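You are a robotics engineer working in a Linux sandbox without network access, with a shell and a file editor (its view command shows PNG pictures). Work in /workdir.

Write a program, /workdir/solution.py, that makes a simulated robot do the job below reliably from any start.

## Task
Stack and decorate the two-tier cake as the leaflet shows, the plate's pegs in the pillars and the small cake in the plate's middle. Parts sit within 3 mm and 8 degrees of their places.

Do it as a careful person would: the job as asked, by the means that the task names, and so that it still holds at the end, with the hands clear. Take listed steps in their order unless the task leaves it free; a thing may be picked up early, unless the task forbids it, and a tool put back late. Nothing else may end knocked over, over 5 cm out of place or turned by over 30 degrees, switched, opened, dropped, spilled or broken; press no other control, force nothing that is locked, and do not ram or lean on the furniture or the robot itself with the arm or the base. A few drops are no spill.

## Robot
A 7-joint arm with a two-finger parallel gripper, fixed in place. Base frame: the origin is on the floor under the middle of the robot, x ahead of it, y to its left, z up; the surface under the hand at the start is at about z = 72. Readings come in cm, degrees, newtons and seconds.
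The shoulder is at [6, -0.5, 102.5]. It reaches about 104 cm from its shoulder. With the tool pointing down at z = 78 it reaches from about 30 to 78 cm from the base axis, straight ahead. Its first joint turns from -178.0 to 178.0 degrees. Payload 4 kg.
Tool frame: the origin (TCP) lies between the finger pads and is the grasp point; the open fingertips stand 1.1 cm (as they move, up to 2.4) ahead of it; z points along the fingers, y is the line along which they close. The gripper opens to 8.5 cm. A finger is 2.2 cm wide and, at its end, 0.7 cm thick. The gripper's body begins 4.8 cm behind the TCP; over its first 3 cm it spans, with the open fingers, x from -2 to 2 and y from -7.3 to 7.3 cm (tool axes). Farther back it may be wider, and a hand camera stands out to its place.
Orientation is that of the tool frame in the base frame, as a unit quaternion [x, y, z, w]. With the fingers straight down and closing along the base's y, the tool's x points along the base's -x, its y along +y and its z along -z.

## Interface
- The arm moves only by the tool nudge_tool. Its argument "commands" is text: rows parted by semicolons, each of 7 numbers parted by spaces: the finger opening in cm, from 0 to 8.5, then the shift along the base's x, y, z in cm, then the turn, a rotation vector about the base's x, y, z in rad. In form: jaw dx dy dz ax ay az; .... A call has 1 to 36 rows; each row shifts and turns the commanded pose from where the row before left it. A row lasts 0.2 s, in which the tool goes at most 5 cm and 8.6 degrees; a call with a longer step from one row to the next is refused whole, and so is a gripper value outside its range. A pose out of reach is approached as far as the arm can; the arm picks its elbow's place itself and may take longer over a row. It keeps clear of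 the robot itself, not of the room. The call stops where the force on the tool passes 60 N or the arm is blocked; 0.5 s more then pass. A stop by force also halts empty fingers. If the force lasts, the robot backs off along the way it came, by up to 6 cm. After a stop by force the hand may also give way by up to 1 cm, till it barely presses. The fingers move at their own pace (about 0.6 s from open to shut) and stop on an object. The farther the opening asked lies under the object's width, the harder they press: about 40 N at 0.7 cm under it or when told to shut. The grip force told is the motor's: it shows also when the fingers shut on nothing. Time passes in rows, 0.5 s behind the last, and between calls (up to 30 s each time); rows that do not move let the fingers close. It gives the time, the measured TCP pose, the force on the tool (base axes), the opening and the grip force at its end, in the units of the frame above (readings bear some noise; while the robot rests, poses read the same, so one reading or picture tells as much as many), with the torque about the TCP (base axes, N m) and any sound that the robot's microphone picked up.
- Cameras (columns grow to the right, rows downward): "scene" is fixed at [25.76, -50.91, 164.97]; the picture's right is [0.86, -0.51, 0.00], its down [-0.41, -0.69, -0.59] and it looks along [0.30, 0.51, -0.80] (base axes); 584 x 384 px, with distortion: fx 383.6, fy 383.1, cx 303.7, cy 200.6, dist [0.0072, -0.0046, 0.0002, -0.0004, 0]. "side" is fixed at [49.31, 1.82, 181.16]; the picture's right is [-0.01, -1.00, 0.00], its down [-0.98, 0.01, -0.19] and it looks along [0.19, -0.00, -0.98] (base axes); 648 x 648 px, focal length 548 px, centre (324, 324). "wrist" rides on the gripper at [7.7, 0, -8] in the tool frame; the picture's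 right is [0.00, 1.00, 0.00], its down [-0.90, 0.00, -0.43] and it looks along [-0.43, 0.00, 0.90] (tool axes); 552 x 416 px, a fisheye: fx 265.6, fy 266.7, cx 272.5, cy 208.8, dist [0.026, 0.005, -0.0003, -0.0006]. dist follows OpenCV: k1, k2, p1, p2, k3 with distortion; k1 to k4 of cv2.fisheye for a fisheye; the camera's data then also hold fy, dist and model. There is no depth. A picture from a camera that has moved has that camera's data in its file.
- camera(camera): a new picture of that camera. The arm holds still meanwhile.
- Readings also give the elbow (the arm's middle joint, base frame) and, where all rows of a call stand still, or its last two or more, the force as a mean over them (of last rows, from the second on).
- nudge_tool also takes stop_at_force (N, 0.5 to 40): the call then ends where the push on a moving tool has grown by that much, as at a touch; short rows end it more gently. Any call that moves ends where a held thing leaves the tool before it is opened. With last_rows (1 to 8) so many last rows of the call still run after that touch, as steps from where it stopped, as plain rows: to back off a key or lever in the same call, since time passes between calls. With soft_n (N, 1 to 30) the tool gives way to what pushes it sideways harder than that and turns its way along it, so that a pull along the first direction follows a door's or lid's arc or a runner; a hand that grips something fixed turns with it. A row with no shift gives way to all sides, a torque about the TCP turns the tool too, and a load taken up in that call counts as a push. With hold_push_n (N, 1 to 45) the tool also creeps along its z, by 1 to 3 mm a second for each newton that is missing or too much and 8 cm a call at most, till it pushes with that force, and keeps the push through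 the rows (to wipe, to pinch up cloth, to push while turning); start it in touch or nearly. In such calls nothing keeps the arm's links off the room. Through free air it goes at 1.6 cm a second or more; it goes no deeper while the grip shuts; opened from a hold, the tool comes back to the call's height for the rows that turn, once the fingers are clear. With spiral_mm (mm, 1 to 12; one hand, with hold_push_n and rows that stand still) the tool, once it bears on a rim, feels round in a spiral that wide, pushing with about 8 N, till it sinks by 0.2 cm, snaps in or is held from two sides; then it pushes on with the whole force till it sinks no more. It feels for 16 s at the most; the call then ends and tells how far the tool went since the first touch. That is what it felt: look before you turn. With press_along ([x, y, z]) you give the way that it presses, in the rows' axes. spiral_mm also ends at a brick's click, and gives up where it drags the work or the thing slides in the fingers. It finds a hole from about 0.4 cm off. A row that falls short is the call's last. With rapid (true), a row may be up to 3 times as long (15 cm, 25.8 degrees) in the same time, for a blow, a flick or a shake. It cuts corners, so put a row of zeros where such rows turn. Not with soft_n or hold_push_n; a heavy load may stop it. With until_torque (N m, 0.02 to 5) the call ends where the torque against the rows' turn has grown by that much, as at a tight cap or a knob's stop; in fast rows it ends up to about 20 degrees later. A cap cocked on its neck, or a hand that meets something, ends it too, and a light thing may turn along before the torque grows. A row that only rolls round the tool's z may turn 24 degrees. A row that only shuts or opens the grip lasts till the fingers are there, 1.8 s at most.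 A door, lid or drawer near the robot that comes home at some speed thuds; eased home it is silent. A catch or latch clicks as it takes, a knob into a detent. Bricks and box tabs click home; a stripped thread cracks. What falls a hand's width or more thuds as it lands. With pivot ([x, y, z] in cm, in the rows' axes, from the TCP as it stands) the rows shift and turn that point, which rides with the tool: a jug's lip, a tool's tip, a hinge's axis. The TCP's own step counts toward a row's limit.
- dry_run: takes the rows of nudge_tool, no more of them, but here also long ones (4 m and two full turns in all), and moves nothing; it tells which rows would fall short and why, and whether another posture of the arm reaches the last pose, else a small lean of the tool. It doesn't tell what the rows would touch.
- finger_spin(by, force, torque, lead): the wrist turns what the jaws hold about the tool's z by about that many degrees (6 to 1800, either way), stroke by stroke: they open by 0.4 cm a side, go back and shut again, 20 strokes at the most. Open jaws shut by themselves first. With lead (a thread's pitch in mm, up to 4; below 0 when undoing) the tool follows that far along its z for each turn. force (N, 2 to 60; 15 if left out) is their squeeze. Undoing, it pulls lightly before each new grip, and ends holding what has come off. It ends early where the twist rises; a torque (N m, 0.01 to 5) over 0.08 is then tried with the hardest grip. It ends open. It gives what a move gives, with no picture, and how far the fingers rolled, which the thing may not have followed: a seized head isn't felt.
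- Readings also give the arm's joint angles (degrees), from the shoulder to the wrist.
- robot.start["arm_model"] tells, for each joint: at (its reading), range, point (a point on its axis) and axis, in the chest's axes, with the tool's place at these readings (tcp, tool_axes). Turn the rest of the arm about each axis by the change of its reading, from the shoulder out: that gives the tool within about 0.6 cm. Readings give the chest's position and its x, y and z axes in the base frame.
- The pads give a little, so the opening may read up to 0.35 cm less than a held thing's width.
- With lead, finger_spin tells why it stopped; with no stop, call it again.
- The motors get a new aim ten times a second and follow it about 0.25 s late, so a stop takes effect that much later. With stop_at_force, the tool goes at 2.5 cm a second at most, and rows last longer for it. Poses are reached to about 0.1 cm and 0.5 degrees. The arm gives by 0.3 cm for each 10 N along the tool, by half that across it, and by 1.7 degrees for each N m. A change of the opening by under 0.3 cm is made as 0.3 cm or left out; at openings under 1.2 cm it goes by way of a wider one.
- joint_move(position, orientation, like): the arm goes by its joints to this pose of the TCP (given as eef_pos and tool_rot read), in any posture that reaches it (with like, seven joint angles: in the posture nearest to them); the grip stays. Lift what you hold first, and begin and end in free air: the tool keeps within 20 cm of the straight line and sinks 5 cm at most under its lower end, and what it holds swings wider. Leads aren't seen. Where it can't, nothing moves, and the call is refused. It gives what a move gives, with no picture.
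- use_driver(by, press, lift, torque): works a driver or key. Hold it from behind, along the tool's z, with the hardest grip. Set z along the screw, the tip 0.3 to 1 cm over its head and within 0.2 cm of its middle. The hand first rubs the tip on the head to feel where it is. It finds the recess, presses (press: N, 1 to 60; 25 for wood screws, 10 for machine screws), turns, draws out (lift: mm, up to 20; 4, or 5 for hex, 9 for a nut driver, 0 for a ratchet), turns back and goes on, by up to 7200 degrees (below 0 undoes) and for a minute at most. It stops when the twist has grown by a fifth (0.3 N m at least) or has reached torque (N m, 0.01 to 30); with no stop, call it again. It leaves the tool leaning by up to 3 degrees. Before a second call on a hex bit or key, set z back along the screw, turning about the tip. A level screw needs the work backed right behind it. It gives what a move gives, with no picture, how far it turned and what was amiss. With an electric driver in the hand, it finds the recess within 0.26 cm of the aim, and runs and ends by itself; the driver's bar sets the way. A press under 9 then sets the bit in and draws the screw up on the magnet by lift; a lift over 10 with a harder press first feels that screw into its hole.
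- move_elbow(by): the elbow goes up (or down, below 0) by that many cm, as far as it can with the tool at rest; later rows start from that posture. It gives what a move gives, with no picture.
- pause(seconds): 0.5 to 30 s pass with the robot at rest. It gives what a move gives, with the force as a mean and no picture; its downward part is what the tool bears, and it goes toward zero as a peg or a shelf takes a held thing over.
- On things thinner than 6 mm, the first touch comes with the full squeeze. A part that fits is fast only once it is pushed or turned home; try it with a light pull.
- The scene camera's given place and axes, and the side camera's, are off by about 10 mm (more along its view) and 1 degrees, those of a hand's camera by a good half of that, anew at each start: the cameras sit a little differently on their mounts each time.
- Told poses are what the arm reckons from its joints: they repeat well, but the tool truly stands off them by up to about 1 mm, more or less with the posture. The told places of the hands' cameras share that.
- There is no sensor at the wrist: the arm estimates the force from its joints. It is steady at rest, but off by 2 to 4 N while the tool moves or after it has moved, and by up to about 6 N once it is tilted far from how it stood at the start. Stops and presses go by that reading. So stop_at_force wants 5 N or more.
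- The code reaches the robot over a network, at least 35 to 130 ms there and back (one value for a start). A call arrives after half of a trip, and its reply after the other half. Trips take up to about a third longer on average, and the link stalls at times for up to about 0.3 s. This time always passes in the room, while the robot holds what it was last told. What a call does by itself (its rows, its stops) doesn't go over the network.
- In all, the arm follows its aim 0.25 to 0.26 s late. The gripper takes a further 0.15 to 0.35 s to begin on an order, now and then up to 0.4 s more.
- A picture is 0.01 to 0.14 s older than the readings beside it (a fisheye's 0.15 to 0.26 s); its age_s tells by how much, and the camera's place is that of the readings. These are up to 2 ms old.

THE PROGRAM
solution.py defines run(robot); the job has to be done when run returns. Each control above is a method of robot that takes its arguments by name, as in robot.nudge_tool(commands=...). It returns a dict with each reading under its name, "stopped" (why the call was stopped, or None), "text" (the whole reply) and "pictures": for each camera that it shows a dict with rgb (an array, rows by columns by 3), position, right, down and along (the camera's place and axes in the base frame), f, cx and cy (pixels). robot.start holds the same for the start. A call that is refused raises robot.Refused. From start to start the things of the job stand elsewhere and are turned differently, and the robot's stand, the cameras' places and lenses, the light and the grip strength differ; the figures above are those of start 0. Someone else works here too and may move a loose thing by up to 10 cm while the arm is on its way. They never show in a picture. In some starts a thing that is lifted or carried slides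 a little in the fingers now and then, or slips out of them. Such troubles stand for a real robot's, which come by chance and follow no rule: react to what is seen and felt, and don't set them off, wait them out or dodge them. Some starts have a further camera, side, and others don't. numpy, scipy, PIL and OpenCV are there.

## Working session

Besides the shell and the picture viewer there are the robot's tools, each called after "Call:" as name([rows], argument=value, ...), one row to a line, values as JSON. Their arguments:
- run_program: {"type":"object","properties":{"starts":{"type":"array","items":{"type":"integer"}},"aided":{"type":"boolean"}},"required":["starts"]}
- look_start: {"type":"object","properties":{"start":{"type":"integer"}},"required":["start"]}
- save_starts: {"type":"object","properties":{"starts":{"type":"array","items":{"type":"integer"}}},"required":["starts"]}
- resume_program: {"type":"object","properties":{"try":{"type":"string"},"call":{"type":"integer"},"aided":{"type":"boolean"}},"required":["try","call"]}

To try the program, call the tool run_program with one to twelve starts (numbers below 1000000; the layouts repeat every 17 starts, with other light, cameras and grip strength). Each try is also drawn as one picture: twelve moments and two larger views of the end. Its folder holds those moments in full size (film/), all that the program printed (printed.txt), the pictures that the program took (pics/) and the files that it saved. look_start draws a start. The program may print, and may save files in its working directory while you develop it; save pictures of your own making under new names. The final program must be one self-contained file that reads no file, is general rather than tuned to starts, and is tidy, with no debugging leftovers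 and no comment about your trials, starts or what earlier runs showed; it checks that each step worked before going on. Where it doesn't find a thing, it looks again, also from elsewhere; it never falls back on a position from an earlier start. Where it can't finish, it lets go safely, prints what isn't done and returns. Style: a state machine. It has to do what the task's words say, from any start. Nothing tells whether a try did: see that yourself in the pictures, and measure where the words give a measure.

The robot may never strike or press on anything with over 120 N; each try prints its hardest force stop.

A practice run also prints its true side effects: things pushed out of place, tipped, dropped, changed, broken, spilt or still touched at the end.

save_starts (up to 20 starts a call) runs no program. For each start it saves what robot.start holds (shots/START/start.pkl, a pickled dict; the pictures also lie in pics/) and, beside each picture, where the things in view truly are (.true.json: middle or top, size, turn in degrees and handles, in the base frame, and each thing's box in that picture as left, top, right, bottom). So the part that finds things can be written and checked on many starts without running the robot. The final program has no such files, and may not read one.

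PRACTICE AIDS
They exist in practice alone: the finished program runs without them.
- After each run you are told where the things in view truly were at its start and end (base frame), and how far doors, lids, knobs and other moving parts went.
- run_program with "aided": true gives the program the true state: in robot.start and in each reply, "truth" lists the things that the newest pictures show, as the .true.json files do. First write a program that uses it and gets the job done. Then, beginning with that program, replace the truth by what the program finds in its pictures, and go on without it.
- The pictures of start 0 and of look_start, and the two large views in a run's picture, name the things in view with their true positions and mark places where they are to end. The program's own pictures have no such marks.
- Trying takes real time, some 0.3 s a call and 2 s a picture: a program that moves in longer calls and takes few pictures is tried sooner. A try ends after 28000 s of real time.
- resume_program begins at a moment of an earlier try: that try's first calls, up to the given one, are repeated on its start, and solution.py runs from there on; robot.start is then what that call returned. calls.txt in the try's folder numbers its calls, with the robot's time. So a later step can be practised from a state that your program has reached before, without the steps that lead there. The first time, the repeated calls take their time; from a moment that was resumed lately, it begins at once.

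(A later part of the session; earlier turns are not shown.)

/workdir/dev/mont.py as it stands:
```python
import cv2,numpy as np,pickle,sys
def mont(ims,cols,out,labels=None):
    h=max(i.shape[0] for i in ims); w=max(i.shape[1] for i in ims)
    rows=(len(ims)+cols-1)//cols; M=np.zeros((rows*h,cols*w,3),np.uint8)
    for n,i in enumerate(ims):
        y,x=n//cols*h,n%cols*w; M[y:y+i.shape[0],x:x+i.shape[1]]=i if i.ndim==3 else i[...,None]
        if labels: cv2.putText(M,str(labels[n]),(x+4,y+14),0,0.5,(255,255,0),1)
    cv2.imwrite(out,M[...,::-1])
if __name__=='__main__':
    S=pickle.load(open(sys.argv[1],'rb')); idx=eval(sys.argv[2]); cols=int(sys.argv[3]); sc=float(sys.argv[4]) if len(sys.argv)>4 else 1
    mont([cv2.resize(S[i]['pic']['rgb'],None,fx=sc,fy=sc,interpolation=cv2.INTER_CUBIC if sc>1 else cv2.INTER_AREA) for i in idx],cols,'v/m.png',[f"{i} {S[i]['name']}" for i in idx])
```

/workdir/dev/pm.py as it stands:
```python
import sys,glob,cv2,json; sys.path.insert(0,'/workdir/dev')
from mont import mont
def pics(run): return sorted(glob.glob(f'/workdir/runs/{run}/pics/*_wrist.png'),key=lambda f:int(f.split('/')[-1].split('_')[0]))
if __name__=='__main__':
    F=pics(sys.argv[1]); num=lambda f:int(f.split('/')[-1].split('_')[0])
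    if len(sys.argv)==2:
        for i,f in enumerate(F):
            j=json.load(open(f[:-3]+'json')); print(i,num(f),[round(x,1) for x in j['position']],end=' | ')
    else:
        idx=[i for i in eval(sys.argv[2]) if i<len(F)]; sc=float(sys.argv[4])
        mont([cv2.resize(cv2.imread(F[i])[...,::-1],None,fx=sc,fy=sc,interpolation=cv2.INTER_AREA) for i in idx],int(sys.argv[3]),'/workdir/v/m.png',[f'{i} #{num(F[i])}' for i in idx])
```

```bash
cd /workdir && sed -n 755,838p runs/055_start102/log.txt | grep -v camera | cut -c1-215; grep -h 'rocked\|see ahead\|== release small\|== take small' runs/053_start10[148]/log.txt | cut -c1-62 | sed 's/@ *//; s/gap.*//' | tr '\n' '|'
```

```text
@   fit large cake pics [87] shares [0.61] moved [0.02 0.05 0.09] turn 0.2 at [72.55 -3.54 76.98] tilt 0 err [0.05 0.06 0.18] true tilt 0 yaw -4.0
@   see ahead 0.94 gap 10.06/25.1 [-2.9 -1.5 -3.4] at [72.44 -3.13 92.89] tilt 0 err [0.14 0.47 0.39] true tilt 0 yaw -126.0
@   hold small cake [0.93 0.08 0.82] z [-0. -0. -1.] x [ 0.23  0.97 -0.  ] at [72.44 -3.13 92.89] tilt 0 err [0.14 0.47 0.39] true tilt 0 yaw -126.0 my yaw -1.5
  #629 nudge t=1037.6 p=[72.08, -4.27, 91.0] gap=10.03/25.4 F=[-1.7, 0.5, 2.3] 
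@ == release small cake [72.57 -3.59 89.9 ] call 630 pic 89
  #630 nudge t=1039.3 p=[72.07, -4.28, 91.01] gap=10.03/6.5 F=[-0.9, -0.3, -3.4] 
@   see ahead 0.57 gap 10.03/6.5 [-0.9 -0.3 -3.5] at [72.26 -3.75 89.9 ] tilt 0 err [0.06 0.15 0.  ] true tilt 0 yaw -126.0
  #633 nudge t=1048.4 p=[71.75, -5.31, 90.83] gap=9.99/6.4 F=[-0.6, -1.6, 1.2] 
  #634 nudge t=1049.2 p=[71.71, -5.33, 90.73] gap=9.99/6.1 F=[-2.6, -1.5, 1.8] 
@   rocked -0.97 [36, 1]
@   see ahead 0.87 gap 9.99/6.4 [-1.8  0.   1.6] at [72.   -4.56 89.9 ] tilt 0 err [0.2  0.34 0.3 ] true tilt 0 yaw -126.0
  #637 nudge t=1058.3 p=[71.72, -5.22, 90.76] gap=9.92/6.0 F=[-1.7, -0.6, 3.2] 
  #638 nudge t=1059.1 p=[71.71, -5.38, 90.75] gap=9.92/5.8 F=[-2.0, -0.7, 1.3] 
@   rocked -0.12 [36, 1]
@   see ahead 0.60 gap 9.92/5.5 [-1.8 -2.7  5.7] at [71.9  -4.82 89.9 ] tilt 0 err [0.1  0.18 0.1 ] true tilt 0 yaw -126.0
  #641 nudge t=1068.2 p=[71.69, -5.25, 90.76] gap=9.88/6.4 F=[-3.2, -1.3, 1.7] 
  #642 nudge t=1069.1 p=[71.7, -5.33, 90.78] gap=9.88/6.0 F=[-2.1, 0.6, 2.9] 
@   rocked 0.15 [36, 1]
@   see ahead 0.76 gap 9.88/6.2 [-2.6 -0.1  4.3] at [71.94 -4.62 89.9 ] tilt 0 err [0.14 0.28 0.2 ] true tilt 0 yaw -126.0
  #645 nudge t=1078.2 p=[71.62, -5.27, 90.74] gap=9.84/5.9 F=[-1.5, -1.7, 3.1] 
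  #646 nudge t=1079.0 p=[71.7, -5.3, 90.83] gap=9.84/5.8 F=[-3.6, -2.1, 1.7] 
@   rocked -0.05 [36, 1]
@   see ahead 0.89 gap 9.80/6.1 [-2.5 -1.4  1.9] at [71.95 -4.49 89.9 ] tilt 0 err [0.15 0.41 0.3 ] true tilt 0 yaw -126.0
  #649 nudge t=1088.1 p=[71.7, -5.31, 90.87] gap=9.77/5.5 F=[-2.8, -1.8, 3.9] 
  #650 nudge t=1088.9 p=[71.71, -5.31, 90.98] gap=9.77/6.0 F=[-1.8, -2.3, 3.3] 
@   rocked -0.17 [36, 1]
@   see ahead 0.82 gap 9.77/5.9 [-0.4 -1.6  3.7] at [71.94 -4.54 89.9 ] tilt 0 err [0.14 0.36 0.3 ] true tilt 0 yaw -126.0
  #653 nudge t=1098.1 p=[71.73, -5.36, 90.9] gap=9.73/5.7 F=[-3.0, 1.5, 4.6] 
  #654 nudge t=1098.9 p=[71.74, -5.36, 90.94] gap=9.73/5.4 F=[-3.7, -1.8, 4.6] 
@   rocked -0.12 [36, 1]
@   see ahead 0.73 gap 9.73/5.4 [-3.7 -1.9  4.2] at [71.97 -4.66 89.9 ] tilt 0 err [0.17 0.24 0.2 ] true tilt 0 yaw -126.0
  #657 nudge t=1105.1 p=[71.93, -5.44, 92.19] gap=9.66/5.1 F=[-3.7, -0.6, 5.7] stopped in row 22: the force on the tool passed its limit at 60 N (the readings are from after the stop); the commanded pose is now the 
  #658 nudge t=1106.5 p=[71.85, -5.97, 90.63] gap=9.66/4.5 F=[-3.5, -2.6, 5.4] 
@   rocked -0.01 [36, 4]
@   see ahead 2.07 gap 8.51/0.1 [-1.  -0.2  0.9] at [72.45 -3.83 89.9 ] tilt 0 err [0.35 1.57 0.7 ] true tilt 4 yaw -127.0
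  #661 nudge t=1108.5 p=[71.84, -5.78, 90.23] gap=8.55/0.1 F=[-0.7, -1.2, 2.2] stopped in row 1: the held thing left the tool; the commanded pose is now the measured one
  #662 nudge t=1109.5 p=[71.66, -6.69, 90.51] gap=8.51/0.1 F=[-1.6, -0.8, -2.8] 
@   rocked -0.94 [36, 2]
@   see ahead 0.51 gap 8.55/0.1 [-1.8 -1.1 -2.9] at [71.83 -6.16 89.9 ] tilt 0 err [0.03 0.14 0.1 ] true tilt 0 yaw -127.0
  #665 nudge t=1118.8 p=[72.02, -5.14, 90.57] gap=8.55/0.5 F=[-2.5, -1.1, -2.7] 
  #666 nudge t=1119.7 p=[72.03, -5.23, 90.58] gap=8.55/0.2 F=[-2.3, -1.1, -2.4] 
@   rocked 1.47 [36, 1]
@   see ahead 0.44 gap 8.55/0.1 [-2.4 -1.2 -2.9] at [72.15 -4.82 89.9 ] tilt 0 err [-0.05  0.08  0.1 ] true tilt 0 yaw -132.0
  #669 nudge t=1129.6 p=[72.06, -5.22, 90.56] gap=8.55/0.0 F=[-3.0, 0.7, -2.4] 
  #670 nudge t=1130.5 p=[72.05, -5.22, 90.59] gap=8.55/0.4 F=[-3.1, 0.5, -3.1] 
@   rocked 0.09 [36, 1]
@   see ahead 0.84 gap 8.55/0.4 [-3.2  0.6 -2.3] at [72.31 -4.42 89.9 ] tilt 0 err [0.01 0.08 0.1 ] true tilt 0 yaw -132.0
  #673 nudge t=1139.7 p=[72.02, -5.46, 90.62] gap=8.55/0.2 F=[-2.0, -0.8, -3.2] 
  #674 nudge t=1140.5 p=[72.02, -5.52, 90.65] gap=8.55/0.1 F=[-1.9, -0.5, -2.1] 
@   rocked -0.34 [36, 1]
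@   see ahead 1.50 gap 8.51/0.2 [-2.  -0.6 -1.7] at [72.45 -4.07 89.9 ] tilt 0 err [0.05 0.13 0.1 ] true tilt 0 yaw -131.0
  #677 nudge t=1150.6 p=[71.71, -6.28, 90.72] gap=8.55/0.2 F=[-4.4, 0.9, 1.1] 
  #678 nudge t=1151.4 p=[71.71, -6.28, 90.72] gap=8.55/0.1 F=[-4.1, 0.7, 1.8] 
@   rocked -0.71 [36, 1]
@   see ahead 2.82 gap 8.55/0.4 [-4.   0.7  1.9] at [72.46 -3.56 89.9 ] tilt 0 err [0.06 0.04 0.1 ] true tilt 0 yaw -131.0
  #681 nudge t=1160.6 p=[71.27, -7.37, 90.68] gap=8.51/0.0 F=[-1.0, -0.5, -1.3] 
  #682 nudge t=1161.4 p=[71.28, -7.39, 90.68] gap=8.51/0.1 F=[-0.8, -0.3, -0.8] 
@   rocked -1.20 [36, 1]
@   see ahead 4.94 gap 8.51/0.2 [-0.6 -0.4 -0.7] at [72.61 -2.63 89.9 ] tilt 0 err [0.01 0.07 0.1 ] true tilt 0 yaw -131.0
  #685 nudge t=1164.2 p=[70.78, -9.3, 90.59] gap=8.51/0.0 F=[-2.0, 0.3, -2.5] 
  #686 nudge t=1165.4 p=[70.82, -9.26, 94.56] gap=8.51/0.0 F=[-3.1, -1.4, 0.6] 
@ == check small cake [72.61 -2.63 89.9 ] call 687 pic 103
  #687 joint t=1166.9 p=[70.83, -9.25, 100.92] gap=8.51/0.0 F=[-1.5, -1.6, -0.9] 
  #688 joint t=1169.0 p=[69.84, -7.44, 100.9] gap=8.51/0.0 F=[-1.7, 0.3, 0.3] 
  #689 joint t=1170.2 p=[69.84, -7.42, 96.88] gap=8.51/0.0 F=[-3.0, -0.6, -0.3] 
  #690 nudge t=1171.0 p=[69.83, -7.42, 96.89] gap=8.51/0.1 F=[-2.9, -0.6, -0.5] 
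@   fit separator plate pics [103] shares [0.75] moved [0.44 0.88 0.05] turn 0.0 at [73.01 -2.72 86.55] tilt 0 err [ 0.01 -0.02  0.15] true tilt 0 yaw 175.0
@   top tier miss [ 0.41 -0.03] at [72.6  -2.69 89.9 ] tilt 0 err [-0.    0.01  0.1 ] true tilt 0 yaw -131.0 []
== take small cake [ 46.37 -39.37  75.8 ] call 485 pic 71|see ahead 3.04 |see ahead 3.01 |see ahead 2.32 |rocked 0.70 [36, 1]|see ahead 0.95 |see ahead 0.93 |rocked 0.53 [30, 1]|see ahead 0.35 |see ahead 0.39 |see ahead 0.46 |see ahead 0.44 |== release small cake [ 50.82 -10.66  89.88] call 553 pic 84|see ahead 0.37 |rocked -1.14 [36, 1]|see ahead 1.15 |rocked -0.82 [36, 1]|see ahead 1.81 |rocked -0.65 [36, 1]|see ahead 3.68 |== take small cake [ 45.59 -26.44  75.72] call 497 pic 73|see ahead 2.95 |see ahead 2.90 |see ahead 2.72 |rocked 0.70 [36, 1]|see ahead 1.30 |see ahead 1.09 |rocked 0.69 [30, 1]|see ahead 0.14 |see ahead 0.18 |see ahead 0.26 |see ahead 0.31 |== release small cake [45.24  1.3  89.89] call 562 pic 86|see ahead 0.18 |rocked -1.16 [36, 1]|see ahead 1.11 |rocked -0.98 [36, 1]|see ahead 1.82 |rocked -0.64 [36, 1]|see ahead 3.83 |== take small cake [ 41.37 -43.38  75.67] call 598 pic 86|see ahead 2.95 |see ahead 2.95 |see ahead 2.79 |rocked 0.70 [36, 1]|see ahead 1.34 |rocked 0.70 [36, 1]|see ahead 0.62 |see ahead 0.59 |see ahead 0.68 |see ahead 0.69 |== release small cake [ 46.78 -14.22  89.86] call 662 pic 98|see ahead 0.57 |rocked -1.20 [36, 1]|see ahead 1.41 |rocked -0.95 [36, 1]|see ahead 2.21 |rocked -0.97 [36, 1]|see ahead 4.07 |
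```

```bash
cd /workdir && sed -n 700,754p runs/055_start102/log.txt | grep -v camera | cut -c1-175; python3 dev/pm.py 055_start102 "[80,81,82,83,84,85,86,87,89,95,96,97]" 4 0.55; grep -l 'gap=9\.\|gap=10\.\|gap=8\.[7-9]' runs/*/log.txt
```

```text
  #577 nudge t=973.3 p=[58.89, -38.87, 86.84] gap=8.51/0.0 F=[0.0, -1.1, -1.3] 
  #578 joint t=975.2 p=[58.27, -41.73, 83.0] gap=8.51/0.1 F=[-1.3, -1.4, 0.4] 
  #579 nudge t=976.0 p=[58.28, -41.71, 83.01] gap=8.51/0.2 F=[-1.3, -1.6, 0.4] 
@   fit small cake pics [77, 78, 79] shares [0.82 0.76 0.81] moved [-0.02 -0.02 -0.02] turn 0.6 at [ 58.48 -39.6   75.64] tilt 12 err [0.08 0.   0.04] true tilt 11 yaw -119.0
@     NOT flat at [ 58.48 -39.6   75.64] tilt 12 err [0.08 0.   0.04] true tilt 11 yaw -119.0
  #582 nudge t=978.5 p=[58.12, -43.21, 79.77] gap=8.51/0.0 F=[-2.6, -0.8, 0.2] 
  #583 nudge t=980.9 p=[57.91, -44.55, 76.49] gap=8.51/0.1 F=[-3.0, -1.1, 0.0] 
  #584 nudge t=987.5 p=[61.59, -27.09, 76.53] gap=8.51/0.5 F=[-2.0, -1.9, 0.5] 
@   see ahead 1.95 gap 8.58/0.8 [-1.9 -1.2  0.3] at [ 62.03 -25.25  75.65] tilt 0 err [ 0.03 -0.05  0.05] true tilt 0 yaw -124.0
@   hold small cake [1.95 0.05 0.87] z [-0. -0. -1.] x [ 0.23  0.97 -0.  ] at [ 62.03 -25.25  75.65] tilt 0 err [ 0.03 -0.05  0.05] true tilt 0 yaw -124.0 my yaw 0.0
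  #587 nudge t=990.0 p=[61.66, -26.47, 76.5] gap=8.55/0.4 F=[-3.0, -1.5, -1.4] 
@   see ahead 1.95 gap 8.51/0.5 [-3.1 -1.1 -1.7] at [ 62.16 -24.63  75.65] tilt 0 err [0.06 0.07 0.05] true tilt 0 yaw -124.0
  #590 nudge t=992.4 p=[61.87, -25.89, 76.5] gap=8.55/1.0 F=[-1.8, -0.8, 0.2] 
@   see ahead 1.79 gap 8.55/0.8 [-1.6 -0.2  0.8] at [ 62.28 -24.15  75.65] tilt 0 err [ 0.08 -0.05  0.05] true tilt 0 yaw -124.0
  #593 nudge t=994.9 p=[61.93, -25.63, 76.52] gap=8.55/0.9 F=[-4.0, -5.0, -0.5] 
@   see ahead 1.62 gap 8.55/0.9 [-3.9 -3.5 -2.6] at [ 62.35 -23.82  75.65] tilt 0 err [0.05 0.08 0.05] true tilt 0 yaw -122.0
  #596 nudge t=1004.0 p=[62.05, -24.42, 76.45] gap=8.51/0.7 F=[-2.5, -1.3, -3.0] 
  #597 nudge t=1004.8 p=[62.05, -24.45, 76.46] gap=8.55/1.0 F=[-2.8, -0.8, -2.5] 
@   rocked 0.70 [36, 1]
@   see ahead 0.47 gap 8.55/1.3 [-2.8 -0.8 -2.9] at [ 62.2  -24.01  75.65] tilt 0 err [ 0.1  -0.01 -0.05] true tilt 0 yaw -123.0
  #600 nudge t=1007.1 p=[61.98, -24.95, 76.46] gap=8.55/0.9 F=[-2.1, 0.2, -1.1] 
@   see ahead 0.53 gap 8.55/1.0 [-1.9  0.  -1. ] at [ 62.14 -24.45  75.65] tilt 0 err [0.04 0.05 0.05] true tilt 0 yaw -123.0
@   hold small cake [0.53 0.04 0.81] z [-0. -0. -1.] x [ 0.23  0.97 -0.  ] at [ 62.14 -24.45  75.65] tilt 0 err [0.04 0.05 0.05] true tilt 0 yaw -123.0 my yaw -0.0
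  #603 nudge t=1009.6 p=[61.99, -24.96, 76.53] gap=8.32/2.3 F=[-2.3, -0.1, 0.5] 
  #604 nudge t=1010.8 p=[62.0, -24.97, 76.58] gap=8.07/4.1 F=[-2.6, 1.0, 1.2] 
  #605 nudge t=1012.6 p=[61.9, -24.79, 79.59] gap=8.03/2.8 F=[-1.6, -0.5, -2.1] 
  #606 nudge t=1013.8 p=[61.91, -24.84, 82.57] gap=8.03/2.9 F=[-1.9, 0.9, -3.0] 
@ == measure small cake [ 62.14 -24.45  75.65] call 607 pic 86
@   see ahead 0.70 gap 8.03/2.9 [-1.1  1.1 -3.3] at [ 62.1  -24.18  81.71] tilt 0 err [0.1  0.22 0.11] true tilt 0 yaw -123.0
@   hold small cake [0.69 0.06 0.82] z [-0. -0. -1.] x [ 0.23  0.97 -0.  ] at [ 62.1  -24.18  81.71] tilt 0 err [0.1  0.22 0.11] true tilt 0 yaw -123.0 my yaw -0.0
@ == put small cake [ 62.1  -24.18  81.71] call 610 pic 87
  #610 nudge t=1017.5 p=[61.77, -24.71, 88.13] gap=8.03/2.9 F=[-1.5, -0.7, -3.6] 
  #611 nudge t=1018.7 p=[61.73, -24.62, 93.68] gap=8.03/3.1 F=[-1.5, -1.7, -2.4] 
  #612 nudge t=1019.7 p=[62.82, -22.61, 93.62] gap=8.03/2.8 F=[-2.2, -1.6, -1.1] 
  #613 nudge t=1020.7 p=[63.79, -20.52, 93.6] gap=8.03/3.1 F=[-2.2, -2.1, -3.1] 
  #614 nudge t=1021.8 p=[64.92, -18.45, 93.64] gap=8.03/3.0 F=[-1.8, -0.4, -2.8] 
  #615 nudge t=1022.8 p=[65.94, -16.43, 93.69] gap=8.03/2.8 F=[-1.8, -2.0, -3.3] 
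  #616 nudge t=1023.8 p=[67.0, -14.38, 93.69] gap=8.03/2.5 F=[-0.4, -0.5, -0.8] 
  #617 nudge t=1024.8 p=[68.03, -12.3, 93.65] gap=8.03/2.5 F=[-3.0, 0.1, -3.6] 
  #618 nudge t=1026.0 p=[69.0, -10.24, 93.63] gap=8.03/3.0 F=[-2.7, -1.6, -3.3] 
  #619 nudge t=1027.0 p=[70.14, -8.2, 93.65] gap=8.07/4.0 F=[-2.6, -1.2, -4.1] 
  #620 nudge t=1028.0 p=[71.08, -6.13, 93.68] gap=8.03/3.5 F=[-1.5, -1.2, -2.3] 
  #621 nudge t=1029.0 p=[72.12, -3.99, 93.64] gap=8.03/2.9 F=[-0.2, -0.9, -1.2] 
  #622 nudge t=1029.8 p=[72.11, -4.02, 93.66] gap=9.55/21.2 F=[-0.3, -0.9, -0.5] 
  #623 nudge t=1031.1 p=[72.12, -4.02, 93.69] gap=10.14/25.0 F=[-3.1, -1.4, -3.4] 
@   glide 5 0.11 [72.12 -4.02 93.69] z [-0. -0. -1.] x [ 0.26  0.97 -0.  ] q [ -7.  57. -13.  36.  11.  88.  75.]
runs/055_start102/log.txt
```

View /workdir/v/m.png

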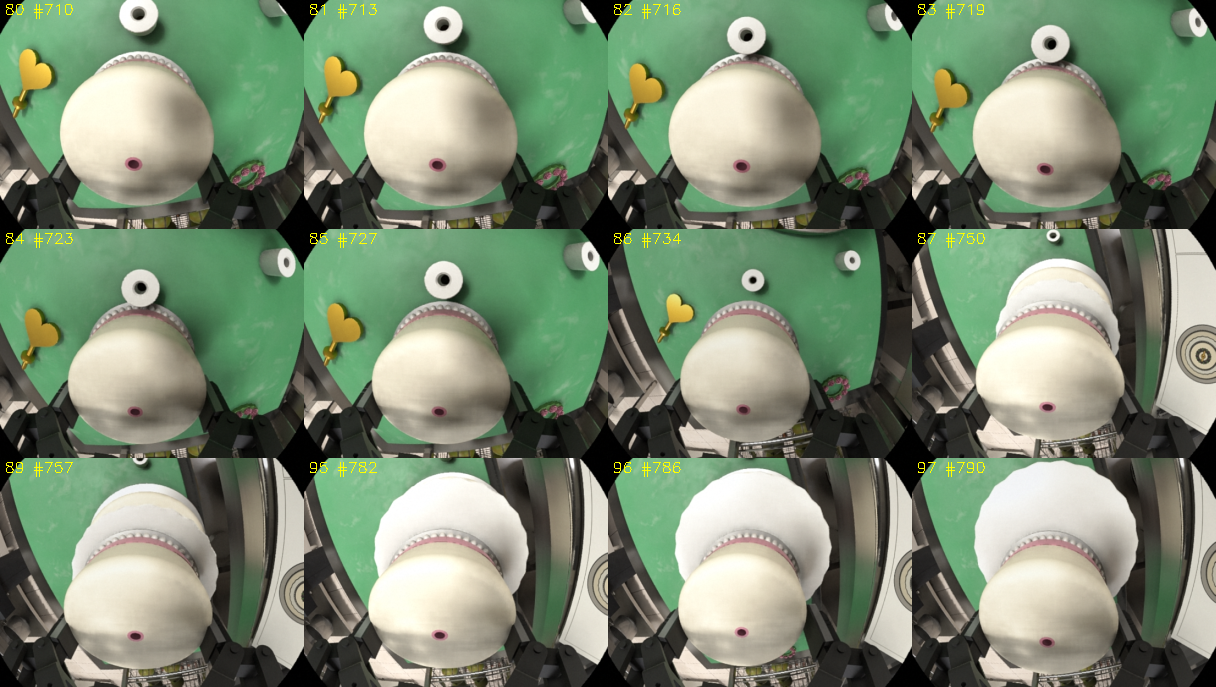

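```bash
cd /workdir; wc -l src/*.py; cat src/78_fork.py
```

```text
   143 src/10_geometry.py
   348 src/20_arm.py
   103 src/30_camera.py
   134 src/40_parts.py
   142 src/50_sight.py
   189 src/55_search.py
    78 src/58_calibration.py
   346 src/60_scene.py
    59 src/65_handler.py
   318 src/70_pincher.py
   189 src/74_plate.py
   253 src/78_fork.py
   154 src/90_job.py
  2456 total


class CakeFork(Handler):
    """Handles the small cake, which is soft and a little wider than the open jaws.

    The open fingers, pointing down, push it like a fork and slide up to its widest place when a holder stops it.
    Where they stick, the hand rocks, so that they slip on without squeezing it.
    """
    HEIGHT = 3.6                            # of the TCP over the cake's foot
    TOUCH, DEEP = 3.15, 0.5                 # from the TCP to the cake's axis
    STOP = 6.5                              # from a holder to the axis of the cake that touches it
    ROCK = 8                                # degrees by which the hand rocks in a row
    PLAY = 0.05                             # how far the plate yields to a push
    PUSH_GAP, PUSH_REACH = 3.0, 4.45        # the opening for a small push; from the fingers to the cake's axis then
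    # The fingers' dip in such a push, and where they touch: how high on the cake and how far behind their tips.
    PUSHES = ((85, 2.2, 0), (70, 2.2, 0), (100, 4.9, 1.2), (112, 4.9, 1.0))

    def _tool(self, foot, azimuth, behind, lean=0):
        return Pose(foot + self.HEIGHT * UP - behind * heading(azimuth),
                    axes(heading(azimuth, 90 + lean), heading(azimuth)))

    def _see(self, part):
        """Follow the cake by the hole in its top; gives how far ahead of the TCP its axis is."""
        offset = hole_offset(self.eyes.look(), part.pose, 3.0)
        if offset is None:
            raise Setback('the small cake is not seen between the fingers')
        part.pose = part.pose.moved(offset)
        return (part.pose.p - self.arm.pose.p) @ self.arm.pose.x

    def _lane(self, part):
        """The best way to push the cake to a holder: the tool's track and the loose parts on it."""
        scene, lanes, hand, cake = self.scene, [], hand_balls(JAW_OPEN), SMALL.solids(part.pose)
        foot = level(part.middle) + BOARD_TOP * UP
        others = [other for other in scene.parts if not other.placed and other is not part]
        entries = list(itertools.product((0, 7, -7, 14, -14, 28, -28), (5.0, 4.3), (0, 12, 24, 32)))
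        for holder in scene.holders:
            azimuth = azimuth_of(holder.pose.p - foot)
            stop = holder.pose.p - self.STOP * heading(azimuth)
            touch, end = self._tool(stop, azimuth, self.TOUCH), self._tool(stop, azimuth, self.DEEP)
            starts = [self._tool(foot, azimuth + turn, behind, lean) for turn, behind, lean in entries]
            tracks = [[backed(start, back) for back in (7, 3, 1.5, 0)] + [touch, end.moved(1.5 * end.x), backed(end, 8)]
                      for start in starts]
            fixed = scene.things(part, holder, *others)
            costs = self.arm.rate(tracks, scene.room() + fixed, hand, 0.1, 1.2)
            for index in np.flatnonzero(np.isfinite(costs)):
                (turn, behind, lean), beside = entries[index], hand_clearance(cake, tracks[index][:4], hand).min()
                costs[index] += (abs(turn) + lean) / 15 + 5 - behind + 2 * self._repeats(starts[index], 3)
                costs[index] += 5 * max(0.3 - beside, 0) if beside > -0.1 else np.inf
            for index in cheapest(costs, 1):
                swept = [starts[index].towards(touch, share) for share in np.linspace(0, 1, 16)] + [end]
                cakes = [Pose(point) for point in np.linspace(foot, stop, 16)[1:]]

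                def room(solids):
                    return min(hand_clearance(solids, swept, hand).min(),
                               hand_clearance(solids, cakes, SMALL.balls(Pose())).min())

                if room(fixed) > 0:
                    blockers = [other for other in others if room(other.kind.solids(other.pose)) < 0.4]
                    lever = abs(np.cross(stop - scene.large.pose.p, end.x)[2])  # with which the push turns the board
                    cost = costs[index] + (norm(stop - foot) + lever) / 15 + 3 * len(blockers)
                    lanes.append((cost, tracks[index], blockers))
        if not lanes:
            raise Setback('the small cake cannot be pushed to a holder')
        return min(lanes, key=lambda lane: lane[0])[1:]

    def blockers(self, part):
        return self._lane(part)[1]

    def _squeeze(self):
        """Press the cake lightly; gives whether it is felt."""
        felt = False
        for opening in (8.2, 7.9):
            self.arm.set_jaw(opening)
            felt |= self.arm.squeeze > 1 or bool(self.arm.stopped)
        return felt

    def _rocked(self, tool, rows):
        return tool.turned(spin(tool.y, rows * self.ROCK), tool.p)

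    def _rock(self, shift):
        """Move the open hand while it rocks, as far as there is room, about the line between the pads."""
        arm, start = self.arm, self.arm.aim
        tracks = [[start, self._rocked(start, rows), self._rocked(start, rows).moved(shift)] for rows in range(-4, 5)]
        costs = arm.rate(tracks, self.scene.solids(), hand_balls(JAW_OPEN), 0.1, 1.2, True)
        swings = [(back, forth) for back in range(5) for forth in range(5) if back + forth > 2]
        effort = [costs[4 - back:5 + forth].max() + abs(back - 3) + abs(forth - 3) for back, forth in swings]
        for back, forth in (swings[index] for index in cheapest(effort, 1)):
            cycle = [1] * forth + [-1] * (forth + back) + [1] * back
            senses = cycle * (36 // len(cycle))
            arm.rows([(JAW_OPEN, shift / len(senses), sense * math.radians(self.ROCK) * start.y) for sense in senses])
            break
        else:       # the pads also slip while the cake recovers from a squeeze
            self._squeeze()
            arm.rows([(JAW_OPEN, shift, np.zeros(3))])
        arm.line(start.moved(shift), 5)

    def take(self, part, to_place):
        arm, scene = self.arm, self.scene
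        views = self.eyes.locate(part)
        track, blockers = self._lane(part)
        if blockers:
            raise Setback('something lies in the way of the small cake')
        arm.set_jaw(JAW_OPEN)
        arm.travel(track, scene.solids())
        self._confirm_still_there(part, views)
        start, touch = track[3:5]
        way, stop = touch.x, level(touch(self.TOUCH * EX)) + BOARD_TOP * UP
        self.tried.append(start)
        arm.line(backed(start, 3.5), 8)
        if arm.feel(start, 2.5, 8):
            raise Setback('the hand met something beside the small cake')
        arm.line(touch, 3)
        part.pose = Pose(stop)
        self._get_round(part, stop, way)
        self._squeeze()
        scene.move_board(way * max((part.pose.p - stop) @ way, 0))
        self.resting, arm.way_out = False, arm.pose.moved(6 * UP)
        arm.line(arm.pose.moved(3 * UP), 2.5)
        arm.line(arm.way_out, 6)

    def _get_round(self, part, stop, way):
        """Work the fingers up to the middle of the cake that stands against a holder."""
        arm = self.arm
        arm.way_out = arm.pose.moved(7 * UP - 2 * way)
        ahead = self._see(part)
        self._holding(part, arm.pose.inverse() * part.pose)
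        self.resting, arm.way_out = True, None
        for _ in range(14):
            slid = (part.pose.p - stop) @ way
            if ahead < self.DEEP + 0.15 or slid > 2:
                break
            step = min(0.7, ahead - self.DEEP + 0.1) * way + (part.pose.p - arm.pose.p) @ arm.pose.y * arm.pose.y / 2
            if slid > 0.4:
                self._rock(step)
            else:
                arm.line(arm.aim.moved(step), 1.3)
            ahead = self._see(part)
        arm.line(arm.aim.moved(-0.5 * way), 1.3)
        if self._see(part) > self.DEEP + 0.6:
            raise Setback('the fingers do not get round the small cake')
        self._holding(part, arm.pose.inverse() * part.pose)

    def holds(self):
        for _ in range(3):      # the grip's reading flickers on the soft cake
            self.arm.rest()
            if self.arm.squeeze > 1:
                return True
        return hole_offset(self.eyes.look(), self.arm.pose * self.hold, 0.8) is not None

    def measure(self):
        if not self.holds():
            raise Setback('the small cake has slipped out')
        part = self.scene.held
        part.pose = self.arm.pose * self.hold
        self._see(part)
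        self._holding(part, self.arm.pose.inverse() * part.pose)

    def _carry(self, feet):
        """Carry the cake over the easiest of some places; gives that place, or None if none can be reached."""
        arm, scene, part = self.arm, self.scene, self.scene.held
        tools = [Pose(foot - R @ self.hold.p, R) for foot in feet
                 for R in (axes(-UP, heading(azimuth)) for azimuth in range(0, 360, 15))]
        tracks = [[tool.moved(3 * UP), self._rocked(tool, 2), self._rocked(tool, -2), tool.moved(-6 * tool.x)]
                  for tool in tools]
        costs = arm.rate(tracks, scene.solids(part), hand_balls(JAW_OPEN), 0.5, 1.5)
        index = arm.glide_to_best(tracks, costs + [norm(arm.pose.turn_to(tool)) for tool in tools], scene.solids())
        return None if index is None else tools[index](self.hold.p)

    def _set_down(self, foot):
        arm, R = self.arm, self.arm.aim.R
        self.measure()
        arm.line(Pose(foot - R @ self.hold.p - 0.1 * UP, R), 1.5)
        self.scene.held.pose, self.resting, arm.way_out = Pose(foot), True, None

    def put(self):
        foot = self._carry([self.scene.seats(SMALL)[0].p])
        if foot is None or self._tower_has_moved(self.eyes.look()):
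            return False
        self._set_down(foot)
        self.scene.held.placed = True
        return True

    def park(self):
        foot = self._carry(self.scene.free_spots(4))
        if foot is None:
            raise Setback('the small cake cannot be set down')
        self._set_down(foot)

    def _is_between_fingers(self, part):
        try:
            return self._see(part) < self.TOUCH
        except Setback:
            felt = self._squeeze()
            self.arm.set_jaw(JAW_OPEN)
            return felt

    def let_go(self):
        arm, part = self.arm, self.scene.held
        way = unit(level(arm.pose.x))
        home = self.scene.seats(SMALL)[0].p if part.placed else part.pose.p
        arm.set_jaw(JAW_OPEN)
        for _ in range(14):
            if not self._is_between_fingers(part):
                break
            self._rock(np.clip((home - part.pose.p) @ way - 1.2, -1.2, 1.5) * way)
        else:
            raise Setback('the fingers do not come off the small cake')
        self.forget()
        arm.way_out = arm.aim.moved(-2 * way + 4 * UP)
        arm.line(arm.way_out.moved(-4 * UP), 3)
        arm.line(arm.way_out, 8)

    def check(self, part):
        try:
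            self.eyes.measure_top_tier()
        except Setback:
            part.placed = False
            raise
        return True

    def centre(self):
        """Push the cake, with all that is on it, till it stands in the middle of the plate."""
        part, further = self.scene.placed(SMALL)[0], 0.0
        miss = self.eyes.measure_top_tier()
        for _ in range(6):
            if norm(miss) < (0.17 if self.scene.placed(HEART) else 0.11):
                return
            way = unit(miss)
            goal = part.pose.p + miss + self.PLAY * way
            self._push(goal + further * way, azimuth_of(way))
            miss = self.eyes.measure_top_tier()
            further = np.clip(further + 0.7 * (goal - part.pose.p) @ way, -0.2, 0.3)
        if norm(miss) > 0.2:
            raise Setback('the small cake is not in the middle of the plate')

    def _push(self, goal, azimuth):
        """Push the cake to a place with the sides of the fingertips."""
        arm, solids, way = self.arm, self.scene.solids(), heading(azimuth)
        cake = self.scene.placed(SMALL)[0]
        back = (norm(goal - cake.pose.p) + 1) * way
        ways = list(itertools.product((PAD_HALF_WIDTH, -PAD_HALF_WIDTH), self.PUSHES))
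        tools = [Pose(goal + height * UP - self.PUSH_REACH * way, axes(heading(azimuth, dip), edge * way))
                 * Pose((-edge, 0, behind - fingertip(self.PUSH_GAP))) for edge, (dip, height, behind) in ways]
        tracks = [[tool.moved(5 * UP - 2 * way - back), tool.moved(-back), tool] for tool in tools]
        arm.set_jaw(self.PUSH_GAP)
        costs = arm.rate(tracks, self.scene.solids(cake), hand_balls(self.PUSH_GAP), 0.5, 1.5)
        costs += [push[2] for _, push in ways]
        over, start, end = tracks[arm.travel_to_best(tracks, costs, solids)]
        arm.line(start, 6)
        arm.creep([end.moved(-0.4 * way), end], (0, 0, fingertip(self.PUSH_GAP)), 1, 12)
        arm.line(start, 3)
        arm.line(over, 8)
        self.scene.move_top_tier(goal - cake.pose.p)
```

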